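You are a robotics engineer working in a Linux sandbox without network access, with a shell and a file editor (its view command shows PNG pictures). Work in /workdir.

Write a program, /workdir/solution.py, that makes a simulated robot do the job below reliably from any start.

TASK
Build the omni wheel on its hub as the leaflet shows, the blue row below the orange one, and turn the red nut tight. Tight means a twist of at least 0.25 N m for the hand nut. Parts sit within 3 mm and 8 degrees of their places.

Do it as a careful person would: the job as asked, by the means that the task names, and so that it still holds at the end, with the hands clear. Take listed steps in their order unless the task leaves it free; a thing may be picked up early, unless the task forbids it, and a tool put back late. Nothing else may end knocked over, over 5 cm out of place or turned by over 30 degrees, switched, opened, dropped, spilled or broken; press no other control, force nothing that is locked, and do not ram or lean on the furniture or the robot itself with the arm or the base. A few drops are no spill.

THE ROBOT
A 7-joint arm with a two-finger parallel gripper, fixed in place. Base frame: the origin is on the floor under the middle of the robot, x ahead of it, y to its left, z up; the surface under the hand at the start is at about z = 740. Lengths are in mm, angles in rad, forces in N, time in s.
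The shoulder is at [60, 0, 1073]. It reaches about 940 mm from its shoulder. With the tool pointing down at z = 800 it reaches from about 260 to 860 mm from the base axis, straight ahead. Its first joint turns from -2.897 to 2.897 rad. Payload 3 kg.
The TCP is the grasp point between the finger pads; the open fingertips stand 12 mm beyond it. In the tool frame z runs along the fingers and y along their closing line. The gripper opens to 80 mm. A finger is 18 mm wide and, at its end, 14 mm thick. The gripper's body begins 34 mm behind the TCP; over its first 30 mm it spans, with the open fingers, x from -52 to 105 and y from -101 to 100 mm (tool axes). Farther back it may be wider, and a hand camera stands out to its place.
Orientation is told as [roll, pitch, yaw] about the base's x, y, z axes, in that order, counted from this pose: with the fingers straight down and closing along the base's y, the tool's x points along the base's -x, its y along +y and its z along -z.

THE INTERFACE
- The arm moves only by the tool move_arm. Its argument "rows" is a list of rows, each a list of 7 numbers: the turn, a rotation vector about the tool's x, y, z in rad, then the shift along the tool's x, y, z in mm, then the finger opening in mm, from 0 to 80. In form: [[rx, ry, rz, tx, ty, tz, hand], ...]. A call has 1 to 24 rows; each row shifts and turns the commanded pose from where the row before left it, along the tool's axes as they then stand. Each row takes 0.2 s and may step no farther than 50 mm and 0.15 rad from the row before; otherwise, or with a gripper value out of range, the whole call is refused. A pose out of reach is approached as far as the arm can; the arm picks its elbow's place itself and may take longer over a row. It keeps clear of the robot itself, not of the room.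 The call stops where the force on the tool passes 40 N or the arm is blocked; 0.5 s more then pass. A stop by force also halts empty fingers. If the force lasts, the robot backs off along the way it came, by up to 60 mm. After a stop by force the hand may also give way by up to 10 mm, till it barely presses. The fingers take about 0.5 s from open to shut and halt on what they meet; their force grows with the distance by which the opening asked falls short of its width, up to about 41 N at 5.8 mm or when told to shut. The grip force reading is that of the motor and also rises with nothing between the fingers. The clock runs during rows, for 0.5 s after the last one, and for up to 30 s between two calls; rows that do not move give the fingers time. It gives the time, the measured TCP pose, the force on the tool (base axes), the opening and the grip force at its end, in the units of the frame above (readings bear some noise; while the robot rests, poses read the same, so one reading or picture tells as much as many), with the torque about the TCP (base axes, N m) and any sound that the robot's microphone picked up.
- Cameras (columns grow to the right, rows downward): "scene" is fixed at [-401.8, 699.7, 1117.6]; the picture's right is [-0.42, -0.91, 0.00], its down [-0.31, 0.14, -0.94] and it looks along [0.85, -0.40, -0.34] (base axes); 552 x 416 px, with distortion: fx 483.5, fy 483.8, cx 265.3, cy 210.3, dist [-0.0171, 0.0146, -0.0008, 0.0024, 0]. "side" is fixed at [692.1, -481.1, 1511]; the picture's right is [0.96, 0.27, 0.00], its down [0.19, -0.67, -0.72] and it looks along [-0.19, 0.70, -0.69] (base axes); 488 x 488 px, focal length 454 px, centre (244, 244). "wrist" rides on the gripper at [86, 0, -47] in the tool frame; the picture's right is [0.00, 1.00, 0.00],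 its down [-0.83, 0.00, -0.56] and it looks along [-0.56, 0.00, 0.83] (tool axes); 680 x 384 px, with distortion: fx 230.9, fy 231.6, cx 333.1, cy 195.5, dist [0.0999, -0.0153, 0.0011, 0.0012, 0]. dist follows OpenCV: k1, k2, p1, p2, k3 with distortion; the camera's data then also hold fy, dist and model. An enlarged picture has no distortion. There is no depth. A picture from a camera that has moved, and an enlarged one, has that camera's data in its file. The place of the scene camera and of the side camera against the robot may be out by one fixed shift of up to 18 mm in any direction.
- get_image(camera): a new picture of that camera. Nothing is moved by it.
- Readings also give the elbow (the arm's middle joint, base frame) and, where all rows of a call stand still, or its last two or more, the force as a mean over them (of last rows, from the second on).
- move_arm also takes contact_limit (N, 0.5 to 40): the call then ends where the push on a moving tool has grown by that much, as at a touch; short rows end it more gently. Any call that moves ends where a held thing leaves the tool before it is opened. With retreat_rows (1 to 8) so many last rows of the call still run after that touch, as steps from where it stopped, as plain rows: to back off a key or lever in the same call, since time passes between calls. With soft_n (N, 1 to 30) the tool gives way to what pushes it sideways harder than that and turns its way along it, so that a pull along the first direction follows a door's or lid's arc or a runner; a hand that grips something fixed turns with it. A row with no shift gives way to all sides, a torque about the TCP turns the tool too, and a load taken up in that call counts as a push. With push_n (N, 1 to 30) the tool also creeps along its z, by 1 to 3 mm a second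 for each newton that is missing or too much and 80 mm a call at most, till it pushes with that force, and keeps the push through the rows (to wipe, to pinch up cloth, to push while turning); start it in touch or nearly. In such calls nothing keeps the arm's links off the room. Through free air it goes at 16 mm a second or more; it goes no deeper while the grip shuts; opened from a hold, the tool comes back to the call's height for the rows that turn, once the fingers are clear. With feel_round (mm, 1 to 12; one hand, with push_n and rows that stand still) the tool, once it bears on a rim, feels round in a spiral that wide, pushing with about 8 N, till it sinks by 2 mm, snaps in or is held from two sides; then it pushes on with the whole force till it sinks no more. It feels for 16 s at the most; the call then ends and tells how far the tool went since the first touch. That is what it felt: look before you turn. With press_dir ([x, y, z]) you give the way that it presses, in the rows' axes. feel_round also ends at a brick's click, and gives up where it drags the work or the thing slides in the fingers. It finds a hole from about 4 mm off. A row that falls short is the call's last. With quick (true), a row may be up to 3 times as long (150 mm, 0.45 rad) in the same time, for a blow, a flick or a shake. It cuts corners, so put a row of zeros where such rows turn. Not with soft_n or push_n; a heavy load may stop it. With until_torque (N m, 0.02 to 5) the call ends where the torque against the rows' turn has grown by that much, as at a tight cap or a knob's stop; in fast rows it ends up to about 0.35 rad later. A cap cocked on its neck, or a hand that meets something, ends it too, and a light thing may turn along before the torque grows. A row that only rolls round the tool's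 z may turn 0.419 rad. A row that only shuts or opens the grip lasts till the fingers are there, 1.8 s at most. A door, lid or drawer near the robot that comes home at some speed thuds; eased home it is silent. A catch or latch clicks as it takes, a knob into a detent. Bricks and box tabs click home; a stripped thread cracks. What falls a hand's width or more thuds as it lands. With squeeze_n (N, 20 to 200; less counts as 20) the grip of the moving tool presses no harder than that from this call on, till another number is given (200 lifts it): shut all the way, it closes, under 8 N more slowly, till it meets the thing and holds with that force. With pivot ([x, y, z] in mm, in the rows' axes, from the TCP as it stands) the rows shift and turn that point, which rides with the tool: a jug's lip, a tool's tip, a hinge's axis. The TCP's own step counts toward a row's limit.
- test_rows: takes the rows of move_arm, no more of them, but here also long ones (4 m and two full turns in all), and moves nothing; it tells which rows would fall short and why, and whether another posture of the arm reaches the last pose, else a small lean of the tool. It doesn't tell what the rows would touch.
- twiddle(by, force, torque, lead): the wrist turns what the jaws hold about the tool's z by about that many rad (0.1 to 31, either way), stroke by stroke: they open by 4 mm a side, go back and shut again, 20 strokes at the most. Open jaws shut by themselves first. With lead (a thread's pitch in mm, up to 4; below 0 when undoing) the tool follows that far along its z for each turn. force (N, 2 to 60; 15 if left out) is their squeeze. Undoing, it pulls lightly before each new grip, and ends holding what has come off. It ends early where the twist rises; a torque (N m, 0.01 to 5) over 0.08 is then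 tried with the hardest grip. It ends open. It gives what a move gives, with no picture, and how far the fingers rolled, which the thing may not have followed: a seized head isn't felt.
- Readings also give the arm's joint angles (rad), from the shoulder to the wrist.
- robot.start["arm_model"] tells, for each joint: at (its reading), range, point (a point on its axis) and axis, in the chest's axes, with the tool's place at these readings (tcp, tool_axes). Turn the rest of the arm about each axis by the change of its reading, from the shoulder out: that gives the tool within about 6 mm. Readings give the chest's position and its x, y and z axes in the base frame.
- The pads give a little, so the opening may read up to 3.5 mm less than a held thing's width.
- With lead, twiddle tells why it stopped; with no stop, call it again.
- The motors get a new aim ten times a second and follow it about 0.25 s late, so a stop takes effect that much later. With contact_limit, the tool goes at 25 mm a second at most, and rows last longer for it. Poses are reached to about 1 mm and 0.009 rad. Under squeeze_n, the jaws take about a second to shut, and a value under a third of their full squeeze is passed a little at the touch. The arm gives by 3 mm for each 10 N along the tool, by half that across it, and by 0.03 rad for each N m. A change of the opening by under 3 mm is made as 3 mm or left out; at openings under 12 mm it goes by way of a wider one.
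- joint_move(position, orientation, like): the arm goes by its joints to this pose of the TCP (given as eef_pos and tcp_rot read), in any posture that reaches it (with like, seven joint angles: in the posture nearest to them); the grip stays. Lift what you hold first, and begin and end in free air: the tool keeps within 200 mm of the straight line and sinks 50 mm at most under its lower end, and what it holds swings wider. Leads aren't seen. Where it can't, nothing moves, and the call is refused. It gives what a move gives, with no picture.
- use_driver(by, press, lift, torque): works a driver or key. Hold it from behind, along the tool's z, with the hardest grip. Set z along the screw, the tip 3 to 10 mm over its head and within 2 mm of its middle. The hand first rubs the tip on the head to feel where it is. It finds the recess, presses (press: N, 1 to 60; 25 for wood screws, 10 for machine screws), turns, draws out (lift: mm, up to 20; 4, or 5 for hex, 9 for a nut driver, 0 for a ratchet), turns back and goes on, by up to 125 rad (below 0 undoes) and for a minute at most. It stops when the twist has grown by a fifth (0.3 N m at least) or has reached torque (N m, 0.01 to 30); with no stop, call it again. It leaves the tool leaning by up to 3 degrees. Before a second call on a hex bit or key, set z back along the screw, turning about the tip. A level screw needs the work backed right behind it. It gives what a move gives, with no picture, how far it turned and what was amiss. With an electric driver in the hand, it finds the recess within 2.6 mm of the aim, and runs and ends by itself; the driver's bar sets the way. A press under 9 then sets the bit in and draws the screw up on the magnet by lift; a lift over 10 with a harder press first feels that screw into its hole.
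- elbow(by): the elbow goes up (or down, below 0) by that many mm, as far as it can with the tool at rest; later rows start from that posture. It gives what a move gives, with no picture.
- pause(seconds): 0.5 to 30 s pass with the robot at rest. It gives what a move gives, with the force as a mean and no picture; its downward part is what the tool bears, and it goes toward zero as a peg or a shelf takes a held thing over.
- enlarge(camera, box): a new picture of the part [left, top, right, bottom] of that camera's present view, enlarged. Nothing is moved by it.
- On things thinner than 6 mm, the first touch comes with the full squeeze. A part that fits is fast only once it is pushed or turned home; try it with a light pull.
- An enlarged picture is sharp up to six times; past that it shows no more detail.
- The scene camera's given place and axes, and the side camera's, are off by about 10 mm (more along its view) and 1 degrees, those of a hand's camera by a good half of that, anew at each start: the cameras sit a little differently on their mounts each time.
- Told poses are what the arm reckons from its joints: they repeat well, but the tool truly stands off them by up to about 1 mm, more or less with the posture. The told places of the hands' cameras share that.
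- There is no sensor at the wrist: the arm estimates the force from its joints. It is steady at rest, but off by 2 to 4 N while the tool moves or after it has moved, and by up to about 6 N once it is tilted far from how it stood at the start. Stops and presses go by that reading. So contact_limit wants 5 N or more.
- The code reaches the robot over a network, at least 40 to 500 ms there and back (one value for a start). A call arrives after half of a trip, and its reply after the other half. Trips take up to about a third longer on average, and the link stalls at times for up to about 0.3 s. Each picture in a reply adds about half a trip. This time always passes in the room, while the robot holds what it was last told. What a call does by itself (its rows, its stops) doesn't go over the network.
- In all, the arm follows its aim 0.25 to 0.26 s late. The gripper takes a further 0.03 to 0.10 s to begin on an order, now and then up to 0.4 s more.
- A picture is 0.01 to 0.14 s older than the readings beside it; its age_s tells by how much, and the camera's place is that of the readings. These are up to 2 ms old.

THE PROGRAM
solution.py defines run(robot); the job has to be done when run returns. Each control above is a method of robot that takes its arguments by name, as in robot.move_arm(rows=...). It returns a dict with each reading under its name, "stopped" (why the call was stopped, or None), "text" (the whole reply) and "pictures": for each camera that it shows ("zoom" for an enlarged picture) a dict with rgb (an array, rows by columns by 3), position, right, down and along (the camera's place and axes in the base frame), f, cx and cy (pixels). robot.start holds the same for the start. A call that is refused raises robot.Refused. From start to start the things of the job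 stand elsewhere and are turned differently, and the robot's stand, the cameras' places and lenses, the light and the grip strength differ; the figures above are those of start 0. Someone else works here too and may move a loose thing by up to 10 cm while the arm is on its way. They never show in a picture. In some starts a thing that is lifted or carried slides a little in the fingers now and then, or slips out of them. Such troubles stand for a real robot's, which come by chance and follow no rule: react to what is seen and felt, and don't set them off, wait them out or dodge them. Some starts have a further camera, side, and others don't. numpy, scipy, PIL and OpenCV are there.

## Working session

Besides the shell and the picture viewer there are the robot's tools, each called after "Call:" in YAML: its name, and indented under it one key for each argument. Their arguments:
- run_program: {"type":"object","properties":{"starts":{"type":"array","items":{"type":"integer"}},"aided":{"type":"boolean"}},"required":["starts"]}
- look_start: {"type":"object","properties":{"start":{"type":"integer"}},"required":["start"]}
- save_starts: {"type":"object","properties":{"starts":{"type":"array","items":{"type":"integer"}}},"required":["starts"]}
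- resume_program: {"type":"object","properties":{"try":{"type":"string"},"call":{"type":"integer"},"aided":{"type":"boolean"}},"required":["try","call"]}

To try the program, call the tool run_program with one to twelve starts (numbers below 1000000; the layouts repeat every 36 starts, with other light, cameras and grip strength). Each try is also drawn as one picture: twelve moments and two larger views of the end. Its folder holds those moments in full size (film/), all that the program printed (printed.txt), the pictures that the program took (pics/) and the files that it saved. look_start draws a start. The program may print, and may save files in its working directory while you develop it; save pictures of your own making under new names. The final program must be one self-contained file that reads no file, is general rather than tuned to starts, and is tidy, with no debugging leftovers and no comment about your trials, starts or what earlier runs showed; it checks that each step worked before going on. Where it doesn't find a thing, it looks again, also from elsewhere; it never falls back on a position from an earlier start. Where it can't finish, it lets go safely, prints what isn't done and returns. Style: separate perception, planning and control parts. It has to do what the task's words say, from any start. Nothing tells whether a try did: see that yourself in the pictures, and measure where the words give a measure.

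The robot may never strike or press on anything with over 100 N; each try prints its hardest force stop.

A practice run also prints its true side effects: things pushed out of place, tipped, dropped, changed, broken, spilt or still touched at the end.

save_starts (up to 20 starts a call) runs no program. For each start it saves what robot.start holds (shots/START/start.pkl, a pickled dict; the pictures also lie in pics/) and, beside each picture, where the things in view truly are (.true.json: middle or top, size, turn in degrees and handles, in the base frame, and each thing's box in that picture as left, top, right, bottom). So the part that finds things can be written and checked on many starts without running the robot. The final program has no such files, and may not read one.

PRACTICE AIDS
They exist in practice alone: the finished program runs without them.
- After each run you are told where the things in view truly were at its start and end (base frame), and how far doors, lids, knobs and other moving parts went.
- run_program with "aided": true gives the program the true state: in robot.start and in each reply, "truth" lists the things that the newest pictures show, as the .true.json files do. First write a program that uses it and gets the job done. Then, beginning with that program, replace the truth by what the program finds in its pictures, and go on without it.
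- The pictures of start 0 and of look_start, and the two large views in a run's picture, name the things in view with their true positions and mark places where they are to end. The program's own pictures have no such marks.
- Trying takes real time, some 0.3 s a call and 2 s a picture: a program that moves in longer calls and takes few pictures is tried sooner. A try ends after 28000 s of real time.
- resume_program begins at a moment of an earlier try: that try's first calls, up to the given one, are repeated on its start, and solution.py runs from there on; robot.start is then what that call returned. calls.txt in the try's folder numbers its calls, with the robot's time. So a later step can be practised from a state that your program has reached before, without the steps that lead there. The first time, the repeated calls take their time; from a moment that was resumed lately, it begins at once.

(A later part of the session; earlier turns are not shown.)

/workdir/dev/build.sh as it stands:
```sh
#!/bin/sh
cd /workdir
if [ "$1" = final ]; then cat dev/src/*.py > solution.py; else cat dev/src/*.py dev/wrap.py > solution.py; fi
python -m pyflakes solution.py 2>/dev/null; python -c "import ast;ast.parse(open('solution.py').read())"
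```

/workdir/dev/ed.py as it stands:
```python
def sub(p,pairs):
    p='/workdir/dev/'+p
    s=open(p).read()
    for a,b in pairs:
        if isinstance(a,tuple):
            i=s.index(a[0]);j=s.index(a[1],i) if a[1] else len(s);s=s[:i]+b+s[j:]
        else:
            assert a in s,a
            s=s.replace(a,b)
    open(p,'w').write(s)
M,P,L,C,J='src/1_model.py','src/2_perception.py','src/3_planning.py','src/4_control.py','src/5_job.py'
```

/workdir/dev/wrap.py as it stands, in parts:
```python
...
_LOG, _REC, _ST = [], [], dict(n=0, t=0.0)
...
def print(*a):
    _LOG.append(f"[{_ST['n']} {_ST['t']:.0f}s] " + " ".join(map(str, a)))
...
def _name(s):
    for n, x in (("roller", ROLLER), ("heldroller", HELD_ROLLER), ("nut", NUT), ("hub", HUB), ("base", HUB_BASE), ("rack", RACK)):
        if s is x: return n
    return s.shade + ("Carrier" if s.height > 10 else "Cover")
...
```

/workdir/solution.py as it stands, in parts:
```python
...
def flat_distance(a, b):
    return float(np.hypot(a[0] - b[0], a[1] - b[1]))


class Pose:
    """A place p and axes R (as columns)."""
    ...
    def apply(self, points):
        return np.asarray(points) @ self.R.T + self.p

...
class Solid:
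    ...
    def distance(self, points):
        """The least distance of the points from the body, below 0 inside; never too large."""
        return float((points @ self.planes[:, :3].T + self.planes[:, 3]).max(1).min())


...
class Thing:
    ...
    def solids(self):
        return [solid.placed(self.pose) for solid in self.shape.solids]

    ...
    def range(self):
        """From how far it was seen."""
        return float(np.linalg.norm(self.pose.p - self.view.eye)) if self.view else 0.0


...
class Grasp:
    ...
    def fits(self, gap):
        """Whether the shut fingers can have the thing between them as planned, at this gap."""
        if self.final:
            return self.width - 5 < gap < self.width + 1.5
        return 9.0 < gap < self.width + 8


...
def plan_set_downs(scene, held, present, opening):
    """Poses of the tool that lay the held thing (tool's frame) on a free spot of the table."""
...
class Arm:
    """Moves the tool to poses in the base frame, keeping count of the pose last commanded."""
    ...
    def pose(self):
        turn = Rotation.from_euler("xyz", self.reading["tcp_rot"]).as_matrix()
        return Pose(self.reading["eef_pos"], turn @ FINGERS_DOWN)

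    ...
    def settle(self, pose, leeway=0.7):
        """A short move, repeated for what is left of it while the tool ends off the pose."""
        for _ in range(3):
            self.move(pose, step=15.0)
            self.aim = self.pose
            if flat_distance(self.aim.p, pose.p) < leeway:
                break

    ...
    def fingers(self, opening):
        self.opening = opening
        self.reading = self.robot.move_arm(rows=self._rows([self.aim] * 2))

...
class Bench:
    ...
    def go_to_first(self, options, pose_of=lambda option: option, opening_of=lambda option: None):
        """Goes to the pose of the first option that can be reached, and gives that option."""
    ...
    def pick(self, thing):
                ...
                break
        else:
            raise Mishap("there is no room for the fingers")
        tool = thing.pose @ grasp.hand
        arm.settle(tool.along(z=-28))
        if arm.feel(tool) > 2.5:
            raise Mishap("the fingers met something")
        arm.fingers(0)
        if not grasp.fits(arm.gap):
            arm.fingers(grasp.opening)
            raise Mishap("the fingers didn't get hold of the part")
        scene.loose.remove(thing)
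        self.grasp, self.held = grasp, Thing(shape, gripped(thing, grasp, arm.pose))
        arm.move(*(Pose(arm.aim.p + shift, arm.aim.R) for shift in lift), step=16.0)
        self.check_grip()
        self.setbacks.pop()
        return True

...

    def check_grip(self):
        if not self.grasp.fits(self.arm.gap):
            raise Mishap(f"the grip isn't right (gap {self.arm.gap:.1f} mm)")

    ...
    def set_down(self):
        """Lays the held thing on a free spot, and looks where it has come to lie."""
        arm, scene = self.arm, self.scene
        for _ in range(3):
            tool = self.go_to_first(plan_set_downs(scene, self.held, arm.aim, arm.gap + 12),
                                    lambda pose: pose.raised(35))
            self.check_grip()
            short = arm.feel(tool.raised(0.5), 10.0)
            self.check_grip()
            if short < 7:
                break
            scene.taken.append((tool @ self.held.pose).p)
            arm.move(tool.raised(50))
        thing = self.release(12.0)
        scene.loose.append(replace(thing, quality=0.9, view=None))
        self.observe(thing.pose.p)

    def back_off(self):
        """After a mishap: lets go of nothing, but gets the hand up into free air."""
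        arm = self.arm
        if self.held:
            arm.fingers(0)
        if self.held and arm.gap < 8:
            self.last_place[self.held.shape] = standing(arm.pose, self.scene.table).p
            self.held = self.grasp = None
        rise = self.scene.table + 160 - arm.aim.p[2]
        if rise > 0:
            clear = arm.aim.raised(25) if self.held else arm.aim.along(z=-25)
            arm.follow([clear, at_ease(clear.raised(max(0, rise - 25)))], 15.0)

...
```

View /workdir/dev/m.png

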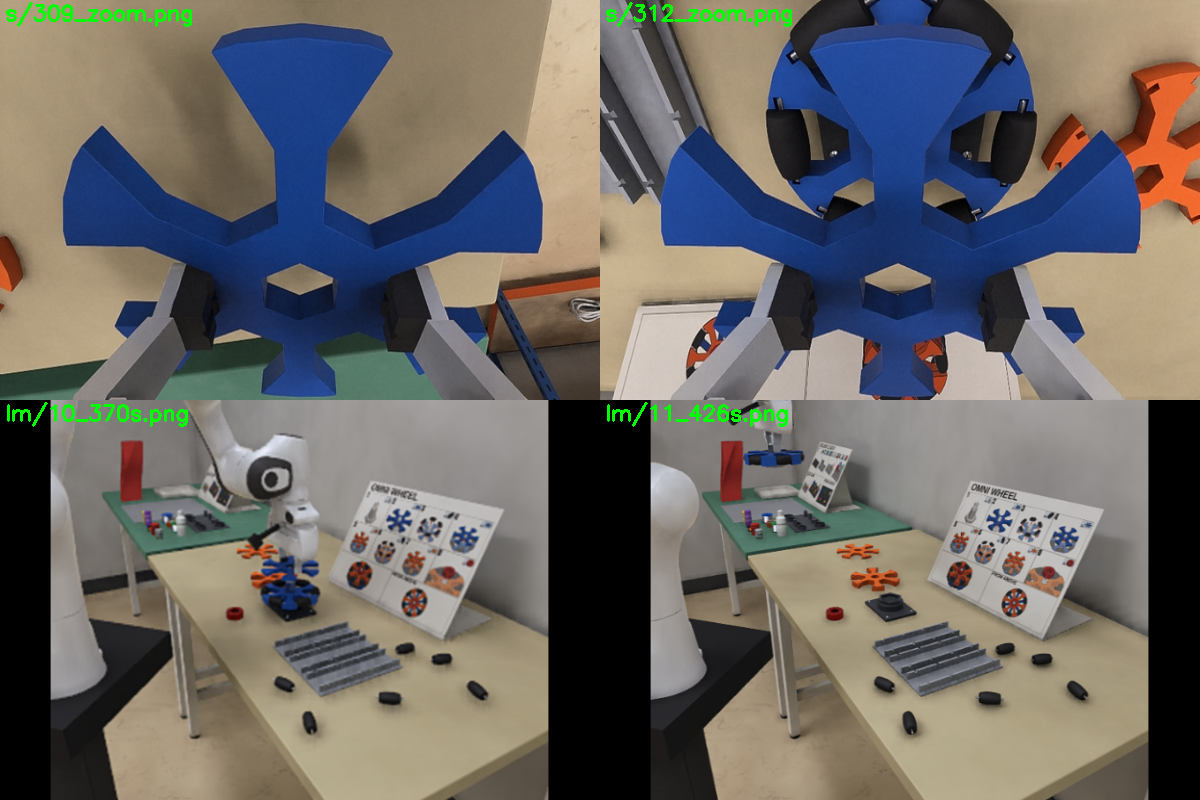

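```bash
cd /workdir && sed -n 1,141p dev/src/3_planning.py; sed -n 175,341p dev/src/3_planning.py; sed -n 280,300p runs/040_start364/calls.txt | tr '\n' ';'
```

```text
# ======================================================================================
# Planning: where the hand can be, how it grasps and places, and the ways in between
# ======================================================================================

APPROACH = 45.0     # how far behind a grasp the hand stops for a last look
ROLLER_GAP = 20.0   # what the finger gap reads on a roller
EYE = 86.0, 0.0, -47.0  # about where the camera is, in the tool's frame


def box_skin(low, high, spacing):
    axes = [np.linspace(a, b, int(np.ceil((b - a) / spacing)) + 1) for a, b in zip(low, high)]
    grid = np.stack(np.meshgrid(*axes), -1).reshape(-1, 3)
    return grid[(np.isclose(grid, low) | np.isclose(grid, high)).any(1)]


@functools.lru_cache(maxsize=None)
def finger_skin(opening):
    return np.vstack([box_skin(low, high, 3.5 if high[2] > 0 else 6.0)
                      for low, high in finger_boxes(opening)])


HAND_SKIN = np.vstack([box_skin((-21, -102, -56), (21, 102, -34), 8),      # palm
                       box_skin((-32, -102, -105), (32, 102, -56), 16),
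                       box_skin((62, -25, -90), (110, 25, -43), 10),       # camera
                       box_skin((-52, -20, -90), (-30, 20, -44), 10),      # the box opposite it
                       box_skin((-45, -45, -150), (90, 45, -105), 25)])


@dataclass
class Posture:
    """The arm behind a pose of the tool, with its elbow up."""
    stretch: float      # from the shoulder to the wrist
    bend: float         # of the wrist
    twist: float        # of the last joint, from the middle of its range
    spine: np.ndarray   # points along the wrist and the forearm

    @classmethod
    def behind(cls, tool):
        x, y, z = tool.R.T
        flange = tool.p - WRIST_BACK * z - SHOULDER
        outward = unit(flange * [1, 1, 0])
        side = unit(outward - (outward @ z) * z)
        wrist = flange - WRIST_OFFSET * side
        stretch = np.linalg.norm(wrist)
        cosine = (UPPER_ARM ** 2 + stretch ** 2 - FOREARM ** 2) / (2 * UPPER_ARM * stretch)
        rise = np.arctan2(wrist[2], wrist @ outward) + np.arccos(np.clip(cosine, -1, 1))
        elbow = UPPER_ARM * (np.cos(rise) * outward + np.sin(rise) * UP)
        bend = (np.arctan2((wrist - elbow) @ outward, elbow[2] - wrist[2]) - 0.21
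                - np.arctan2(z @ outward, -z[2]))
        spine = np.vstack([flange + 60 * z, flange, np.linspace(wrist, elbow, 9)]) + SHOULDER
        return cls(stretch, bend, wrap(np.arctan2(-side @ y, -side @ x) - np.pi / 4), spine)

    @property
    def strain(self):
        """0 where the arm is at ease, 1 at a limit, and infinite past it."""
        ease = min((718 - self.stretch) / 25, (self.stretch - 170) / 50,
                   (2.78 - abs(self.twist)) / 0.4, (self.bend + 0.62) / 0.2)
        straight = 0.3 * float(ramp(self.bend, 0.3, 0.0))   # a straight wrist may flip over
        return max(straight, 1 - ease) if ease >= 0 else np.inf


def strain(tool):
    return Posture.behind(tool).strain


class Room:
    """What the hand must keep clear of."""

    def __init__(self, scene, without=None, extra=()):
        things = [scene.rack, scene.base, scene.hub, *scene.loose, *scene.mounted]
        self.solids = solids_of(thing for thing in things if thing is not without) + list(extra)
        self.solids += [scene.leaflet] * (scene.leaflet is not None)
        self.lows = np.reshape([solid.low for solid in self.solids], (-1, 3))
        self.highs = np.reshape([solid.high for solid in self.solids], (-1, 3))
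        self.table = scene.table

    def clearance(self, points, enough):
        """The points' least distance from all but the table, or enough if it is more."""
        low, high = points.min(0) - enough, points.max(0) + enough
        least = enough
        for i in np.flatnonzero(((self.lows < high) & (self.highs > low)).all(1)):
            near = ((points > self.lows[i] - enough) & (points < self.highs[i] + enough)).all(1)
            if near.any():
                least = min(least, self.solids[i].distance(points[near]))
        return least

    def hides(self, eye, point):
        """From 0 to 1, how much is in the way of a look from eye at a small thing at point."""
        line = point + unit(eye - point) * np.arange(25, 160, 8)[:, None]
        return float(ramp(self.clearance(line, 12.0), 12.0, 0.0))

    def slack(self, tool, opening, load=None, enough=3.0):
        """The room to spare round the fingers, the hand, the arm and the load (tool's frame)."""
        fingers, hand = tool.apply(finger_skin(round(opening))), tool.apply(HAND_SKIN)
        if min(fingers[:, 2].min() - 1.2, hand[:, 2].min() - 2.5) < self.table:
            return -1.0
        least = self.clearance(fingers, enough)
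        if least > 0:
            least = min(least, self.clearance(hand, enough + 3) - 3,
                        self.clearance(Posture.behind(tool).spine, enough + 70) - 70)
        if load is not None:
            least = min(least, self.clearance(tool.apply(load), enough))
        return least


def wheel_room(scene, height=45.0):
    """The room that the wheel will take when it is built up to this height over the flange."""
    return Solid(scene.hub.pose.apply(extrude(regular(16, PLATE_RADIUS + 4), 0, height)))


def cheapest_first(options, extra_cost):
    """Yields the options, given as sorted (cost, option), by their cost with extra_cost added."""
    waiting = []
    for order, (cost, option) in enumerate(options):
        while waiting and waiting[0][0] <= cost:
            yield heapq.heappop(waiting)[2]
        total = cost + extra_cost(option)
        if np.isfinite(total):
            heapq.heappush(waiting, (total, order, option))
    while waiting:
        yield heapq.heappop(waiting)[2]


def by_cost(options):
    return sorted(options, key=lambda pair: pair[0])


def tightness(slack):
    return np.inf if slack < 0.4 else 2.0 * (3.0 - min(slack, 3.0)) ** 2


def turning(tool, present):
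    """A small cost for the turn that the wrist has to make."""
    return 0.1 * abs(Posture.behind(tool).twist - Posture.behind(present).twist)


# ---- Grasps ----

@dataclass
        if back + toward_tips < 9:
            hand, swings = hand.along(x=aside, z=-back), skew != 0 and turn == 0
            yield cost + toward_tips, Grasp(hand, width + spare, width, final, swings)
    for turn, roll, spare in itertools.product((90, 270), both_ways(0, 2), (10, 5)):
        hand = leaning(15.8 * UP, turn * DEG, 0.0, roll * DEG)
        yield 10 + abs(roll) / 4 + (spare < 10), Grasp(hand, 37.8 + spare, 37.8, False)


def raking_grasps(shape):
    """From any side and leaning as far as the table allows, to reach under the wheel's rim."""
    depths = (2, 0), (5.5, 0), (8.5, 0), (8.5, 4)
    if shape is NUT:
        depths = (6, 0), (11, 0), (15, 0), (18, 4)
    choices = itertools.product(range(0, 360, 10), (35, 42, 48, 52), depths, (10, 5))
    for yaw, pitch, (back, aside), spare in choices:
        hand = leaning((0, 0, 0.4 * shape.height), yaw * DEG, pitch * DEG)
        width = np.ptp(shape.cloud @ hand.R[:, 1])
        cost = 16 + pitch / 6 + back / 4 + aside / 2 + (spare < 10)
        yield cost, Grasp(hand.along(x=aside, z=-back), width + spare, width, False, True)


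def plate_grasps(shape):
    """Across the core, or across the neck of a spoke."""
    for k, pitch in itertools.product(range(6), both_ways(0, 8, 15, 22, 30)):
        yaw, lean = (k + 0.5) * SECTOR, abs(pitch) * DEG
        height = 12 * np.cos(lean) + 9 * np.sin(lean) + (2.5 if shape.height < 10 else 4.0)
        if abs(pitch) <= 22:
            final = abs(pitch) <= 8
            hand = leaning(height * UP, yaw, pitch * DEG)
            yield (0 if final else 8) + abs(pitch) / 4, Grasp(hand, 74.0, CORE_WIDTH, final)
        for flip in (0, np.pi):
            hand = leaning(rot("z", yaw) @ [NECK_RADIUS, 0, height], yaw + flip, pitch * DEG)
            yield 13 + abs(pitch) / 4, Grasp(hand, NECK_WIDTH + 10, NECK_WIDTH, False)


def nut_grasps():
    for k, pitch, spare in itertools.product(range(12), both_ways(0, 10, 20, 30, 40), (14, 6)):
        hand = leaning(6 * UP, (k + 0.5) * np.pi / 6, pitch * DEG).along(z=-9.5 - abs(pitch) / 8)
        cost = (8 if pitch else 0) + abs(pitch) / 6 + (spare < 10)
        yield cost, Grasp(hand, 43.0 + spare, 42.5, pitch == 0)


@functools.lru_cache(maxsize=None)
def grasps_of(shape):
    if shape not in (ROLLER, NUT):
        return by_cost(plate_grasps(shape))
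    return by_cost([*(nut_grasps() if shape is NUT else roller_grasps()), *raking_grasps(shape)])


def plan_lift(scene, room, thing):
    """Shifts that bring the thing up, straight or out from under the wheel; None if caught."""
    cloud, outward = thing.cloud(), unit((thing.pose.p - scene.hub.pose.p) * [1, 1, 0])
    for out in (0, 10, 20, 35, 50):
        shifts = [2 * UP + part * out * outward for part in (0.5, 1) if out]
        shifts += [up * UP + out * outward for up in (15, 30, APPROACH)]
        if room.clearance(np.vstack([cloud + shift for shift in shifts]), 1.0) > -2.5:
            return shifts
    return None


def grasp_cost(room, thing, grasp, lift):
    """What reach and room add to a grasp's cost: on the way in, shut, and lifting."""
    tool = thing.pose @ grasp.hand
    cost, slack = 4 * strain(tool), 3.0
    way_in = ((tool.along(z=-back), grasp.opening) for back in (0, 12, 28, APPROACH))
    way_out = ((Pose(tool.p + shift, tool.R), grasp.width) for shift in (0, *lift))
    for pose, opening in itertools.chain(way_in, way_out):
        if np.isinf(cost + tightness(slack)):
            return np.inf
        slack = min(slack, room.slack(pose, opening))
    return max(cost, 4 * strain(tool.along(z=-APPROACH))) + tightness(slack)


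def plan_grasps(scene, thing, present, extra=(), final_only=False):
    """The grasps that the thing can be picked up with, best first."""
    room = Room(scene, thing, extra)
    lift = plan_lift(scene, room, thing)
    railed = scene.in_rack(thing.pose.p)
    options = ((cost, grasp) for cost, grasp in grasps_of(thing.shape)
               if lift and (grasp.final or not final_only) and not (railed and grasp.swings))

    def extra_cost(grasp):
        tool, cost = thing.pose @ grasp.hand, grasp_cost(room, thing, grasp, lift)
        if np.isinf(cost):
            return cost
        hidden = room.hides(tool.along(z=-APPROACH).apply(EYE), thing.pose.p)
        return cost + turning(tool, present) + 4 * hidden

    return cheapest_first(options, extra_cost)


def is_handy(scene, thing, present, extra=()):
    """Whether the thing can be picked up with a final grasp."""
    return next(plan_grasps(scene, thing, present, extra, final_only=True), None) is not None


def plan_next(scene, things, present):
    """The first that is handy, or that can still be got out before the wheel grows over it."""
    def is_due(thing):
        covered = flat_distance(thing.pose.p, scene.hub.pose.p) < PLATE_RADIUS + 45
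        return any(plan_grasps(scene, thing, present, final_only=not covered))

    return next(filter(is_due, things), things[0])


# ---- Places ----

def plan_set_downs(scene, held, present, opening):
    """Poses of the tool that lay the held thing (tool's frame) on a free spot of the table."""
    fingers = held.pose.inv().apply(finger_skin(round(opening)))
    in_hand = held.pose.along(z=min(0.0, fingers[:, 2].min() + held.shape.rest - 1.0))
    shape, wheel = held.shape, [wheel_room(scene)]
    room, hull = Room(scene, extra=wheel), ConvexHull(np.array(scene.landmarks)[:, :2])
    spots = np.mgrid[tuple(slice(a, b, 20.0) for a, b in zip(hull.min_bound, hull.max_bound))]
    options = []
    for spot in spots.reshape(2, -1).T:
        inside = -(hull.equations @ [*spot, 1]).max()
        if inside < 0.6 * shape.radius + 10 or not 330 < flat_distance(spot, SHOULDER) < 720:
            continue
        free = room.clearance(at_height([spot] * 2, scene.table + 4) + [[0, 0, 0], [0, 0, 35]],
                              shape.radius + 50) - shape.radius
        taken = any(flat_distance(spot, other) < 2.5 * shape.radius for other in scene.taken)
        if free > 8 and not taken:
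            cost = flat_distance(spot, present.p) / 100 + (50 - free) / 6 + max(0, 80 - inside) / 20
            options += [(cost, Pose.level(*spot, scene.table + shape.rest, yaw))
                        for yaw in np.arange(8) * np.pi / 4]

    def extra_cost(pose):
        tool = pose @ in_hand.inv()
        cost = 4 * max(strain(tool), strain(tool.raised(APPROACH))) + turning(tool, present)
        if np.isfinite(cost):
            cost += tightness(min(room.slack(tool.raised(up), opening) for up in (2, 30)))
        if np.isfinite(cost) and not is_handy(scene, Thing(shape, pose), tool, wheel):
            cost += 10
        return cost

    return (pose @ in_hand.inv() for pose in cheapest_first(by_cost(options), extra_cost))


def plan_seatings(scene, seat, held, present):
    """Turns of the held roller in its seat: leaning outward lets the palm pass the hub's top."""
    room = Room(scene)

    def extra_cost(turn):
        tool = seat @ turn @ held.pose.inv()
        poses = tool, tool.raised(12), tool.raised(25), tool.along(z=-20), tool.along(z=-APPROACH)
        slack = min(room.slack(pose, ROLLER_GAP + 8) for pose in poses)
        return 4 * strain(tool) + tightness(slack) + turning(tool, present)

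    options = [(lean / 20, Pose(R=rot("x", lean * DEG) @ rot("z", flip)))
               for lean in (0, 6, 12, 17, 20, 24, 28) for flip in (0, np.pi)]
    return cheapest_first(options, extra_cost)


def plan_threadings(scene, place, held, present):
    """The poses, one for each way round, in which the held plate or nut goes on the hub."""
    room = Room(scene)
    top = scene.hub.pose.p[2] + SHAFT_LENGTH + 10 - place.p[2]

    def extra_cost(pose):
        tool = (pose @ held.pose.inv()).raised(top)
        return 4 * strain(tool) + turning(tool, present) + tightness(room.slack(tool, 70))

    turns = np.arange(0, 2 * np.pi - 0.01, held.shape.period)
    return cheapest_first([(0, place.turned("z", turn)) for turn in turns], extra_cost)


280 370.1 s move_arm;281 371.9 s move_arm;282 373.0 s move_arm;283 374.0 s move_arm;284 375.1 s move_arm;285 376.7 s move_arm;286 377.8 s move_arm;287 380.0 s move_arm;288 380.6 s test_rows;289 383.2 s move_arm;290 384.4 s move_arm;291 385.4 s move_arm;292 385.9 s test_rows;293 387.9 s move_arm;294 389.1 s move_arm;295 390.2 s move_arm;296 391.5 s joint_move;297 392.6 s joint_move;298 393.7 s joint_move;299 394.9 s joint_move;300 396.0 s joint_move;
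```

```bash
cd /workdir && cat > dev/e61.py <<'E'
from ed import *
sub(L,[('''        taken = any(flat_distance(spot, other) < 2.5 * shape.radius for other in scene.taken)
        if free > 8 and not taken:
            cost = flat_distance(spot, present.p) / 100 + (50 - free) / 6 + max(0, 80 - inside) / 20
''','''        if free > 8:
            cost = flat_distance(spot, present.p) / 100 + (50 - free) / 6 + max(0, 80 - inside) / 20
            cost += 40 * any(flat_distance(spot, at) < 2.5 * shape.radius for at in scene.taken)
''')])
sub(J,[('''        if not grasp.fits(arm.gap):
            arm.fingers(grasp.opening)
''','''        if self.grips_hub() or not grasp.fits(arm.gap):
            arm.fingers(grasp.opening)
'''),
('''    def check_grip(self):
        if not self.grasp.fits(self.arm.gap):
''','''    def grips_hub(self):
        """Whether the fingers have shut on the hub, which a lift would pull from its socket."""
        tips = self.arm.pose.apply([(x, 0, 12) for x in (-9, 0, 9)])
        return self.arm.gap < 32 and any(
            solid.distance(tips) < 3 for solid in self.scene.hub.solids()[:2])

    def check_grip(self):
        if self.grips_hub() or not self.grasp.fits(self.arm.gap):
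'''),
('''        for _ in range(3):
            tool = self.go_to_first(plan_set_downs(''','''        for tries_left in (2, 1, 0):
            tool = self.go_to_first(plan_set_downs('''),
('''            if short < 7:
                break
''','''            if short < 7 or not tries_left:
                break
'''),
('''        """After a mishap: lets go of nothing, but gets the hand up into free air."""''',
 '''        """After a mishap: gets the hand up into free air, with the part if it still has that."""'''),
('''        if self.held and arm.gap < 8:
''','''        if self.held and (arm.gap < 8 or self.grips_hub()):
            arm.fingers(arm.gap + 12)
''')])
E
cd dev && python e61.py && cd .. && cat > dev/xslip.py <<'E'

import random as _rnd
_SLIPS = {}
_feel = Arm.feel
def _feel2(arm, pose, force=8.0):
    b = _ST["b"]
    if force == 12.0 and b.held:
        name = _name(b.held.shape)
        _rnd.seed(int(b.scene.hub.pose.p[0] * 10) + _ST["n"])
        if name not in _SLIPS:
            _SLIPS[name] = _rnd.choice((0, 1))
        if _SLIPS[name] == 0:
            t = _rnd.uniform(0.1, 1.0)
            _feel(arm, Pose(arm.aim.p + t * (pose.p - arm.aim.p), pose.R), force)
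            arm.fingers(min(80, arm.gap + 10)); arm.fingers(0)
            print("DROP", name, f"t {t:.2f} gap {arm.gap}", arm.pose.p)
            _SLIPS[name] = -1
            return float(np.linalg.norm(arm.pose.p - pose.p))
        _SLIPS[name] -= 1
    return _feel(arm, pose, force)
Arm.feel = _feel2
E
sh dev/build.sh && cat dev/xslip.py >> solution.py && awk 'length>100' dev/src/*.py | wc -l && grep -n "def back_off" -A16 solution.py
```

```text
0
2135:    def back_off(self):
2136-        """After a mishap: gets the hand up into free air, with the part if it still has that."""
2137-        arm = self.arm
2138-        if self.held:
2139-            arm.fingers(0)
2140-        if self.held and (arm.gap < 8 or self.grips_hub()):
2141-            arm.fingers(arm.gap + 12)
2142-            self.last_place[self.held.shape] = standing(arm.pose, self.scene.table).p
2143-            self.held = self.grasp = None
2144-        rise = self.scene.table + 160 - arm.aim.p[2]
2145-        if rise > 0:
2146-            clear = arm.aim.raised(25) if self.held else arm.aim.along(z=-25)
2147-            arm.follow([clear, at_ease(clear.raised(max(0, rise - 25)))], 15.0)
2148-
2149-    def recover(self):
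2150-        """Gets the hand clear and empty, and looks again where the mishap was."""
2151-        place = standing(self.arm.pose, self.scene.table).p
```

Call:
run_program:
  starts: [364,345,354,349]

```text
start 364: the program ran to its end; ended at 855 s after 606 calls; force stops 0; side effects: none; picture: runs/041_start364/film.png
truly, at the start (base frame, mm): slotted carrier middle [165.0, 424.0, 747.0], turned 149.0 degrees; wheel roller middle [363.0, 285.0, 751.0], turned 89.0 degrees; wheel roller middle [422.0, 140.0, 751.0], turned 165.0 degrees; wheel roller middle [772.0, 261.0, 751.0], turned 27.0 degrees; wheel roller middle [678.0, 100.0, 751.0], turned 9.0 degrees; wheel roller middle [555.0, -3.0, 751.0], turned 115.0 degrees; wheel roller middle [832.0, 169.0, 751.0], turned -56.0 degrees; plain cover middle [31.0, 638.0, 744.0], turned -35.0 degrees; slotted carrier middle [304.0, 580.0, 747.0], turned -65.0 degrees; wheel roller middle [484.0, 85.0, 751.0], turned -21.0 degrees; wheel roller middle [523.0, 427.0, 751.0], turned 158.0 degrees; wheel roller middle [599.0, 348.0, 751.0], turned 109.0 degrees; wheel roller middle [292.0, 245.0, 751.0], turned -76.0 degrees; wheel roller middle [474.0, 497.0, 751.0], turned -126.0 degrees; wheel roller middle [697.0, 281.0, 751.0], turned -143.0 degrees; plain cover middle [164.0, 810.0, 744.0], turned -45.0 degrees
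truly, at the end (base frame, mm): slotted carrier middle [399.0, 414.0, 781.0], turned 134.0 degrees; wheel roller middle [355.0, 461.0, 785.0], turned 43.0 degrees; wheel roller middle [444.0, 367.0, 785.0], turned 44.0 degrees; wheel roller middle [385.0, 476.0, 808.0], turned 13.0 degrees; wheel roller middle [338.0, 432.0, 808.0], turned 73.0 degrees; wheel roller middle [352.0, 369.0, 808.0], turned -47.0 degrees; wheel roller middle [415.0, 350.0, 808.0], turned -167.0 degrees; plain cover middle [399.0, 414.0, 792.0], turned -106.0 degrees; slotted carrier middle [400.0, 414.0, 804.0], turned -107.0 degrees; wheel roller middle [447.0, 458.0, 808.0], turned 133.0 degrees; wheel roller middle [418.0, 477.0, 785.0], turned 163.0 degrees; wheel roller middle [381.0, 351.0, 785.0], turned 164.0 degrees; wheel roller middle [336.0, 399.0, 785.0], turned -76.0 degrees; wheel roller middle [463.0, 429.0, 785.0], turned 103.0 degrees; wheel roller middle [461.0, 394.0, 808.0], turned -107.0 degrees; plain cover middle [400.0, 414.0, 815.0], turned -107.0 degrees
[105 174s] Trying again: the grip isn't right (gap 23.4 mm).
[282 373s] Trying again: the grip isn't right (gap 19.2 mm).
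[325 419s] Trying again: the grip isn't right (gap 19.2 mm).
[537 669s] Trying again: a move was cut short (stopped in row 4: the held thing left the tool; the commanded pose is now the measured one).
[564 698s] Trying again: the grip isn't right (gap 0.0 mm).
[605 853s] The wheel is built and its nut is tight.

start 345: the program ran to its end; ended at 773 s after 567 calls; force stops 0; side effects: none; picture: runs/041_start345/film.png
truly, at the start (base frame, mm): slotted carrier middle [238.0, 426.0, 747.0], turned 62.0 degrees; wheel roller middle [393.0, 262.0, 751.0], turned 90.0 degrees; wheel roller middle [475.0, 111.0, 751.0], turned -103.0 degrees; wheel roller middle [699.0, 126.0, 751.0], turned 65.0 degrees; wheel roller middle [451.0, 201.0, 751.0], turned 132.0 degrees; wheel roller middle [664.0, 421.0, 751.0], turned -120.0 degrees; wheel roller middle [555.0, 420.0, 751.0], turned -127.0 degrees; plain cover middle [87.0, 718.0, 744.0], turned 143.0 degrees; slotted carrier middle [372.0, 603.0, 747.0], turned -152.0 degrees; wheel roller middle [568.0, 55.0, 751.0], turned -10.0 degrees; wheel roller middle [692.0, 360.0, 751.0], turned 95.0 degrees; wheel roller middle [821.0, 164.0, 751.0], turned -90.0 degrees; wheel roller middle [315.0, 300.0, 751.0], turned 152.0 degrees; wheel roller middle [431.0, 336.0, 751.0], turned -75.0 degrees; wheel roller middle [765.0, 288.0, 751.0], turned 6.0 degrees; plain cover middle [308.0, 797.0, 744.0], turned -136.0 degrees
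truly, at the end (base frame, mm): slotted carrier middle [435.0, 449.0, 781.0], turned 72.0 degrees; wheel roller middle [372.0, 434.0, 785.0], turned 102.0 degrees; wheel roller middle [481.0, 494.0, 808.0], turned -47.0 degrees; wheel roller middle [389.0, 404.0, 808.0], turned 133.0 degrees; wheel roller middle [479.0, 401.0, 785.0], turned -138.0 degrees; wheel roller middle [415.0, 387.0, 785.0], turned 163.0 degrees; wheel roller middle [454.0, 510.0, 785.0], turned 162.0 degrees; plain cover middle [435.0, 449.0, 792.0], turned 132.0 degrees; slotted carrier middle [435.0, 449.0, 804.0], turned -167.0 degrees; wheel roller middle [373.0, 467.0, 808.0], turned -107.0 degrees; wheel roller middle [497.0, 431.0, 808.0], turned 73.0 degrees; wheel roller middle [450.0, 386.0, 808.0], turned 13.0 degrees; wheel roller middle [391.0, 497.0, 785.0], turned -138.0 degrees; wheel roller middle [498.0, 463.0, 785.0], turned -78.0 degrees; wheel roller middle [420.0, 512.0, 808.0], turned 13.0 degrees; plain cover middle [435.0, 449.0, 815.0], turned -167.0 degrees
[80 127s] Trying again: the grip isn't right (gap 0.0 mm).
[258 320s] Trying again: the grip isn't right (gap 23.6 mm).
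[288 352s] Trying again: the grip isn't right (gap 18.9 mm).
[487 569s] Trying again: the grip isn't right (gap 18.9 mm).
[522 609s] Trying again: the grip isn't right (gap 0.0 mm).
[566 771s] The wheel is built and its nut is tight.

start 354: the program ran to its end; ended at 970 s after 642 calls; force stops 0; side effects: none; picture: runs/041_start354/film.png
truly, at the start (base frame, mm): slotted carrier middle [327.0, 164.0, 747.0], turned -50.0 degrees; wheel roller middle [343.0, -409.0, 751.0], turned -44.0 degrees; wheel roller middle [376.0, -500.0, 751.0], turned -116.0 degrees; wheel roller middle [429.0, -404.0, 751.0], turned 77.0 degrees; wheel roller middle [501.0, 64.0, 759.0], turned 178.0 degrees; wheel roller middle [388.0, -68.0, 751.0], turned 52.0 degrees; wheel roller middle [295.0, -215.0, 751.0], turned 134.0 degrees; plain cover middle [349.0, 394.0, 744.0], turned -102.0 degrees; slotted carrier middle [558.0, 187.0, 747.0], turned -77.0 degrees; wheel roller middle [617.0, 37.0, 751.0], turned 179.0 degrees; wheel roller middle [304.0, -6.0, 751.0], turned -110.0 degrees; wheel roller middle [303.0, -316.0, 751.0], turned 120.0 degrees; wheel roller middle [586.0, -181.0, 751.0], turned 94.0 degrees; wheel roller middle [573.0, -401.0, 751.0], turned 37.0 degrees; wheel roller middle [564.0, -61.0, 751.0], turned -173.0 degrees; plain cover middle [531.0, 400.0, 744.0], turned -81.0 degrees
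truly, at the end (base frame, mm): slotted carrier middle [475.0, 10.0, 781.0], turned -91.0 degrees; wheel roller middle [441.0, -45.0, 808.0], turned -31.0 degrees; wheel roller middle [506.0, -47.0, 808.0], turned 28.0 degrees; wheel roller middle [443.0, 67.0, 808.0], turned -151.0 degrees; wheel roller middle [474.0, -55.0, 785.0], turned -1.0 degrees; wheel roller middle [475.0, 75.0, 785.0], turned 0.0 degrees; wheel roller middle [531.0, -23.0, 785.0], turned -121.0 degrees; plain cover middle [475.0, 10.0, 792.0], turned -151.0 degrees; slotted carrier middle [475.0, 10.0, 804.0], turned -91.0 degrees; wheel roller middle [419.0, 43.0, 785.0], turned -120.0 degrees; wheel roller middle [540.0, 9.0, 808.0], turned -92.0 degrees; wheel roller middle [508.0, 66.0, 808.0], turned -31.0 degrees; wheel roller middle [418.0, -22.0, 785.0], turned 119.0 degrees; wheel roller middle [410.0, 11.0, 808.0], turned 89.0 degrees; wheel roller middle [531.0, 42.0, 785.0], turned 119.0 degrees; plain cover middle [475.0, 10.0, 815.0], turned -151.0 degrees
ying again: the grip isn't right (gap 0.0 mm).
[332 458s] Trying again: the grip isn't right (gap 0.0 mm).
[379 510s] Trying again: a move was cut short (stopped in row 10: the held thing left the tool; the commanded pose is now the measured one).
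[522 679s] Trying again: a move was cut short (stopped in row 4: the held thing left the tool; the commanded pose is now the measured one).
[560 728s] Trying again: the grip isn't right (gap 18.9 mm).
[641 968s] The wheel is built and its nut is tight.

start 349: the program ran to its end; ended at 1089 s after 688 calls; force stops 0; side effects: none; picture: runs/041_start349/film.png
truly, at the start (base frame, mm): slotted carrier middle [528.0, 138.0, 747.0], turned 158.0 degrees; wheel roller middle [488.0, -392.0, 751.0], turned -52.0 degrees; wheel roller middle [763.0, -488.0, 751.0], turned -31.0 degrees; wheel roller middle [574.0, -311.0, 755.0], turned 8.0 degrees; wheel roller middle [494.0, -169.0, 751.0], turned -151.0 degrees; wheel roller middle [705.0, -163.0, 751.0], turned 20.0 degrees; wheel roller middle [533.0, -229.0, 751.0], turned 18.0 degrees; plain cover middle [544.0, 399.0, 744.0], turned 51.0 degrees; slotted carrier middle [733.0, 146.0, 747.0], turned -86.0 degrees; wheel roller middle [822.0, -169.0, 751.0], turned -94.0 degrees; wheel roller middle [508.0, -32.0, 751.0], turned -11.0 degrees; wheel roller middle [799.0, -24.0, 751.0], turned 72.0 degrees; wheel roller middle [580.0, -24.0, 751.0], turned 179.0 degrees; wheel roller middle [795.0, -299.0, 751.0], turned -45.0 degrees; wheel roller middle [681.0, -97.0, 759.0], turned 176.0 degrees; plain cover middle [816.0, 346.0, 744.0], turned -79.0 degrees
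truly, at the end (base frame, mm): slotted carrier middle [675.0, -40.0, 781.0], turned 148.0 degrees; wheel roller middle [645.0, 17.0, 808.0], turned 28.0 degrees; wheel roller middle [641.0, -95.0, 808.0], turned 148.0 degrees; wheel roller middle [610.0, -37.0, 808.0], turned 88.0 degrees; wheel roller middle [674.0, -105.0, 785.0], turned 178.0 degrees; wheel roller middle [732.0, -9.0, 785.0], turned 118.0 degrees; wheel roller middle [706.0, -97.0, 808.0], turned 28.0 degrees; plain cover middle [675.0, -40.0, 792.0], turned 28.0 degrees; slotted carrier middle [675.0, -40.0, 804.0], turned -92.0 degrees; wheel roller middle [618.0, -71.0, 785.0], turned -61.0 degrees; wheel roller middle [620.0, -6.0, 785.0], turned -123.0 degrees; wheel roller middle [677.0, 25.0, 785.0], turned -2.0 degrees; wheel roller middle [731.0, -74.0, 785.0], turned -122.0 degrees; wheel roller middle [740.0, -43.0, 808.0], turned -92.0 degrees; wheel roller middle [710.0, 14.0, 808.0], turned 148.0 degrees; plain cover middle [675.0, -40.0, 815.0], turned -92.0 degrees
[42 71s] Trying again: the camera couldn't be calibrated.
[159 282s] Trying again: the grip isn't right (gap 0.0 mm).
[334 508s] Trying again: the grip isn't right (gap 18.8 mm).
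[371 553s] Trying again: the grip isn't right (gap 19.2 mm).
[644 927s] Trying again: the grip isn't right (gap 0.0 mm).
[687 1087s] The wheel is built and its nut is tight.
```

```bash
cd /workdir && sh dev/build.sh final && cp -r dev/src dev/src_bak31 && md5sum solution.py && tail -2 solution.py
```

```text
9d4886794dcea7c7bf633dde02ee8c52  solution.py
        print("The wheel is built and its nut is tight.")
    bench.let_go()
```

Call:
run_program:
  starts: [369,370,371,372,373,374,375,376,377,378,379,380]

```text
start 369: the simulator could not run this start; take another

start 370: the program did not end by itself; ended at 498 s after 389 calls; force stops 0; side effects: omni carrier1 is still touched; picture: runs/042_start370/film.png
truly, at the start (base frame, mm): slotted carrier middle [345.0, 260.0, 747.0], turned -117.0 degrees; wheel roller middle [610.0, 358.0, 751.0], turned 130.0 degrees; wheel roller middle [730.0, 263.0, 751.0], turned -155.0 degrees; wheel roller middle [501.0, 54.0, 751.0], turned -175.0 degrees; wheel roller middle [655.0, 83.0, 755.0], turned 11.0 degrees; wheel roller middle [425.0, 135.0, 751.0], turned -24.0 degrees; wheel roller middle [677.0, -20.0, 751.0], turned 135.0 degrees; plain cover middle [188.0, 582.0, 744.0], turned -137.0 degrees; slotted carrier middle [398.0, 495.0, 747.0], turned -62.0 degrees; wheel roller middle [857.0, 262.0, 751.0], turned -36.0 degrees; wheel roller middle [576.0, 429.0, 751.0], turned 19.0 degrees; wheel roller middle [516.0, 240.0, 751.0], turned 25.0 degrees; wheel roller middle [866.0, 48.0, 751.0], turned 59.0 degrees; wheel roller middle [659.0, 192.0, 755.0], turned -132.0 degrees; wheel roller middle [598.0, -53.0, 751.0], turned -32.0 degrees; plain cover middle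 [362.0, 744.0, 744.0], turned 44.0 degrees
truly, at the end (base frame, mm): slotted carrier middle [470.0, 343.0, 781.0], turned -106.0 degrees; wheel roller middle [488.0, 405.0, 785.0], turned 164.0 degrees; wheel roller middle [453.0, 281.0, 785.0], turned 164.0 degrees; wheel roller middle [516.0, 295.0, 785.0], turned -136.0 degrees; wheel roller middle [655.0, 83.0, 755.0], turned 11.0 degrees; wheel roller middle [425.0, 390.0, 785.0], turned 44.0 degrees; wheel roller middle [677.0, -20.0, 751.0], turned 135.0 degrees; plain cover middle [470.0, 343.0, 792.0], turned -166.0 degrees; slotted carrier middle [469.0, 343.0, 865.0], turned -105.0 degrees; wheel roller middle [857.0, 262.0, 751.0], turned -36.0 degrees; wheel roller middle [533.0, 358.0, 785.0], turned 104.0 degrees; wheel roller middle [407.0, 326.0, 785.0], turned -76.0 degrees; wheel roller middle [866.0, 48.0, 751.0], turned 59.0 degrees; wheel roller middle [659.0, 192.0, 755.0], turned -132.0 degrees; wheel roller middle [598.0, -53.0, 751.0], turned -32.0 degrees; plain cover middle [362.0, 744.0, 744.0], turned 44.0 degrees

start 371: the simulator could not run this start; take another

start 372: the simulator could not run this start; take another

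start 373: the simulator could not run this start; take another

start 374: the program ran to its end; ended at 1014 s after 558 calls; force stops 0; side effects: none; picture: runs/042_start374/film.png
truly, at the start (base frame, mm): slotted carrier middle [165.0, 449.0, 747.0], turned 122.0 degrees; wheel roller middle [771.0, 176.0, 751.0], turned 57.0 degrees; wheel roller middle [389.0, 269.0, 751.0], turned 89.0 degrees; wheel roller middle [342.0, 161.0, 751.0], turned 135.0 degrees; wheel roller middle [449.0, 469.0, 751.0], turned 84.0 degrees; wheel roller middle [291.0, 291.0, 751.0], turned -164.0 degrees; wheel roller middle [419.0, 71.0, 751.0], turned -138.0 degrees; plain cover middle [-6.0, 586.0, 744.0], turned -89.0 degrees; slotted carrier middle [323.0, 565.0, 747.0], turned -42.0 degrees; wheel roller middle [450.0, 28.0, 751.0], turned -108.0 degrees; wheel roller middle [766.0, 257.0, 751.0], turned -6.0 degrees; wheel roller middle [505.0, 374.0, 751.0], turned -110.0 degrees; wheel roller middle [718.0, 221.0, 751.0], turned 128.0 degrees; wheel roller middle [587.0, 343.0, 751.0], turned -99.0 degrees; wheel roller middle [658.0, 301.0, 751.0], turned -85.0 degrees; plain cover middle [122.0, 747.0, 744.0], turned 127.0 degrees
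truly, at the end (base frame, mm): slotted carrier middle [364.0, 378.0, 781.0], turned 72.0 degrees; wheel roller middle [426.0, 360.0, 808.0], turned 73.0 degrees; wheel roller middle [408.0, 330.0, 785.0], turned 43.0 degrees; wheel roller middle [301.0, 364.0, 785.0], turned -77.0 degrees; wheel roller middle [384.0, 441.0, 785.0], turned -17.0 degrees; wheel roller middle [428.0, 392.0, 785.0], turned -77.0 degrees; wheel roller middle [349.0, 441.0, 808.0], turned -167.0 degrees; plain cover middle [364.0, 378.0, 792.0], turned -108.0 degrees; slotted carrier middle [364.0, 378.0, 804.0], turned -47.0 degrees; wheel roller middle [302.0, 396.0, 808.0], turned -107.0 degrees; wheel roller middle [379.0, 315.0, 808.0], turned 13.0 degrees; wheel roller middle [319.0, 426.0, 785.0], turned -138.0 degrees; wheel roller middle [317.0, 333.0, 808.0], turned -47.0 degrees; wheel roller middle [345.0, 316.0, 785.0], turned -17.0 degrees; wheel roller middle [411.0, 423.0, 808.0], turned -47.0 degrees; plain cover middle [364.0, 378.0, 815.0], turned 73.0 degrees
Trying again: the fingers met something.
Trying again: the part can't be made out in the fingers.
The wheel is built and its nut is tight.

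start 375: the simulator could not run this start; take another

start 376: the simulator could not run this start; take another

start 377: the simulator could not run this start; take another

start 378: the simulator could not run this start; take another

start 379: the simulator could not run this start; take another

start 380: the simulator could not run this start; take another
```

```bash
cd /workdir; df -h . /tmp; df -i . | tail -1; free -m; uptime; du -sh runs dev shots 2>/dev/null; ls -la runs | tail -18; ls -la runs/042_start370 runs/042_start369 runs/042_start380 2>&1 | head -40; cat runs/042_start370/printed.txt; tail -5 runs/042_start370/calls.txt; ps aux --sort=-%mem | head -6 | cut -c1-160
```

```text
Filesystem      Size  Used Avail Use% Mounted on
/dev/vda        252G  9.4G   72G  12% /
/dev/vda        252G  9.4G   72G  12% /
/dev/vda       16777216 77497 16699719    1% /
               total        used        free      shared  buff/cache   available
Mem:            3984         397        3562          13         277        3587
Swap:              0           0           0
 13:04:32 up 13:55,  0 users,  load average: 0.00, 2.36, 10.59
7.8G	runs
4.1M	dev
114M	shots
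drwxr-xr-x   4 agent agent 4096 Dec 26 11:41 040_start367
drwxr-xr-x   4 agent agent 4096 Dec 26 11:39 040_start368
drwxr-xr-x   4 agent agent 4096 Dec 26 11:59 041_start345
drwxr-xr-x   4 agent agent 4096 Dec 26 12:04 041_start349
drwxr-xr-x   4 agent agent 4096 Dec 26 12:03 041_start354
drwxr-xr-x   4 agent agent 4096 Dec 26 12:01 041_start364
drwxr-xr-x   4 agent agent 4096 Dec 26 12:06 042_start369
drwxr-xr-x   4 agent agent 4096 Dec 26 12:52 042_start370
drwxr-xr-x   4 agent agent 4096 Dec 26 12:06 042_start371
drwxr-xr-x   4 agent agent 4096 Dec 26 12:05 042_start372
drwxr-xr-x   4 agent agent 4096 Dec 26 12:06 042_start373
drwxr-xr-x   4 agent agent 4096 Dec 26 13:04 042_start374
drwxr-xr-x   4 agent agent 4096 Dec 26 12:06 042_start375
drwxr-xr-x   4 agent agent 4096 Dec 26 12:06 042_start376
drwxr-xr-x   4 agent agent 4096 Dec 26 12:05 042_start377
drwxr-xr-x   4 agent agent 4096 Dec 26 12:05 042_start378
drwxr-xr-x   4 agent agent 4096 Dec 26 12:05 042_start379
drwxr-xr-x   4 agent agent 4096 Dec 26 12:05 042_start380
runs/042_start369:
total 160
drwxr-xr-x   4 agent agent   4096 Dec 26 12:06 .
drwxr-xr-x 191 agent agent   4096 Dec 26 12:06 ..
drwxr-xr-x   2 agent agent  20480 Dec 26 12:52 .link
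drwxr-xr-x   2 agent agent  12288 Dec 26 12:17 pics
-rw-r--r--   1 agent agent      0 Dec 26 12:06 printed.txt
-rw-r--r--   1 agent agent 118577 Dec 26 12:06 solution.py

runs/042_start370:
total 1500
drwxr-xr-x   4 agent agent    4096 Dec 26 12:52 .
drwxr-xr-x 191 agent agent    4096 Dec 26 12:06 ..
-rw-r--r--   1 agent agent    8054 Jan  1  1970 calls.txt
drwxr-xr-x   2 agent agent    4096 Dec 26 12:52 film
-rw-r--r--   1 agent agent 1381117 Jan  1  1970 film.png
drwxr-xr-x   2 agent agent   12288 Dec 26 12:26 pics
-rw-r--r--   1 agent agent       0 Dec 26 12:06 printed.txt
-rw-r--r--   1 agent agent  118577 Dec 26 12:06 solution.py

runs/042_start380:
total 156
drwxr-xr-x   4 agent agent   4096 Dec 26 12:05 .
drwxr-xr-x 191 agent agent   4096 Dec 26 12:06 ..
drwxr-xr-x   2 agent agent  20480 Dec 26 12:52 .link
drwxr-xr-x   2 agent agent  12288 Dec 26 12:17 pics
-rw-r--r--   1 agent agent      0 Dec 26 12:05 printed.txt
-rw-r--r--   1 agent agent 118577 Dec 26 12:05 solution.py
385 451.9 s move_arm
386 452.0 s enlarge
387 453.3 s test_rows
388 485.8 s move_arm
389 498.1 s enlarge
USER       PID %CPU %MEM    VSZ   RSS TTY      STAT START   TIME COMMAND
root         1  0.6  0.3  67408 14772 ?        S<Ll Dec25   5:16 /process_api --firecracker-init --addr 0.0.0.0:2024 --max-ws-buffer-size 32768 --block-local-co
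agent    17191  0.0  0.1   7112  4208 ?        R    13:04   0:00 ps aux --sort=-%mem
agent    17193  0.0  0.0   7696  3332 ?        S    13:04   0:00 cut -c1-160
agent      445  0.0  0.0   6088  3304 ?        Ss   Dec25   0:01 bash /dev/fd/3
```

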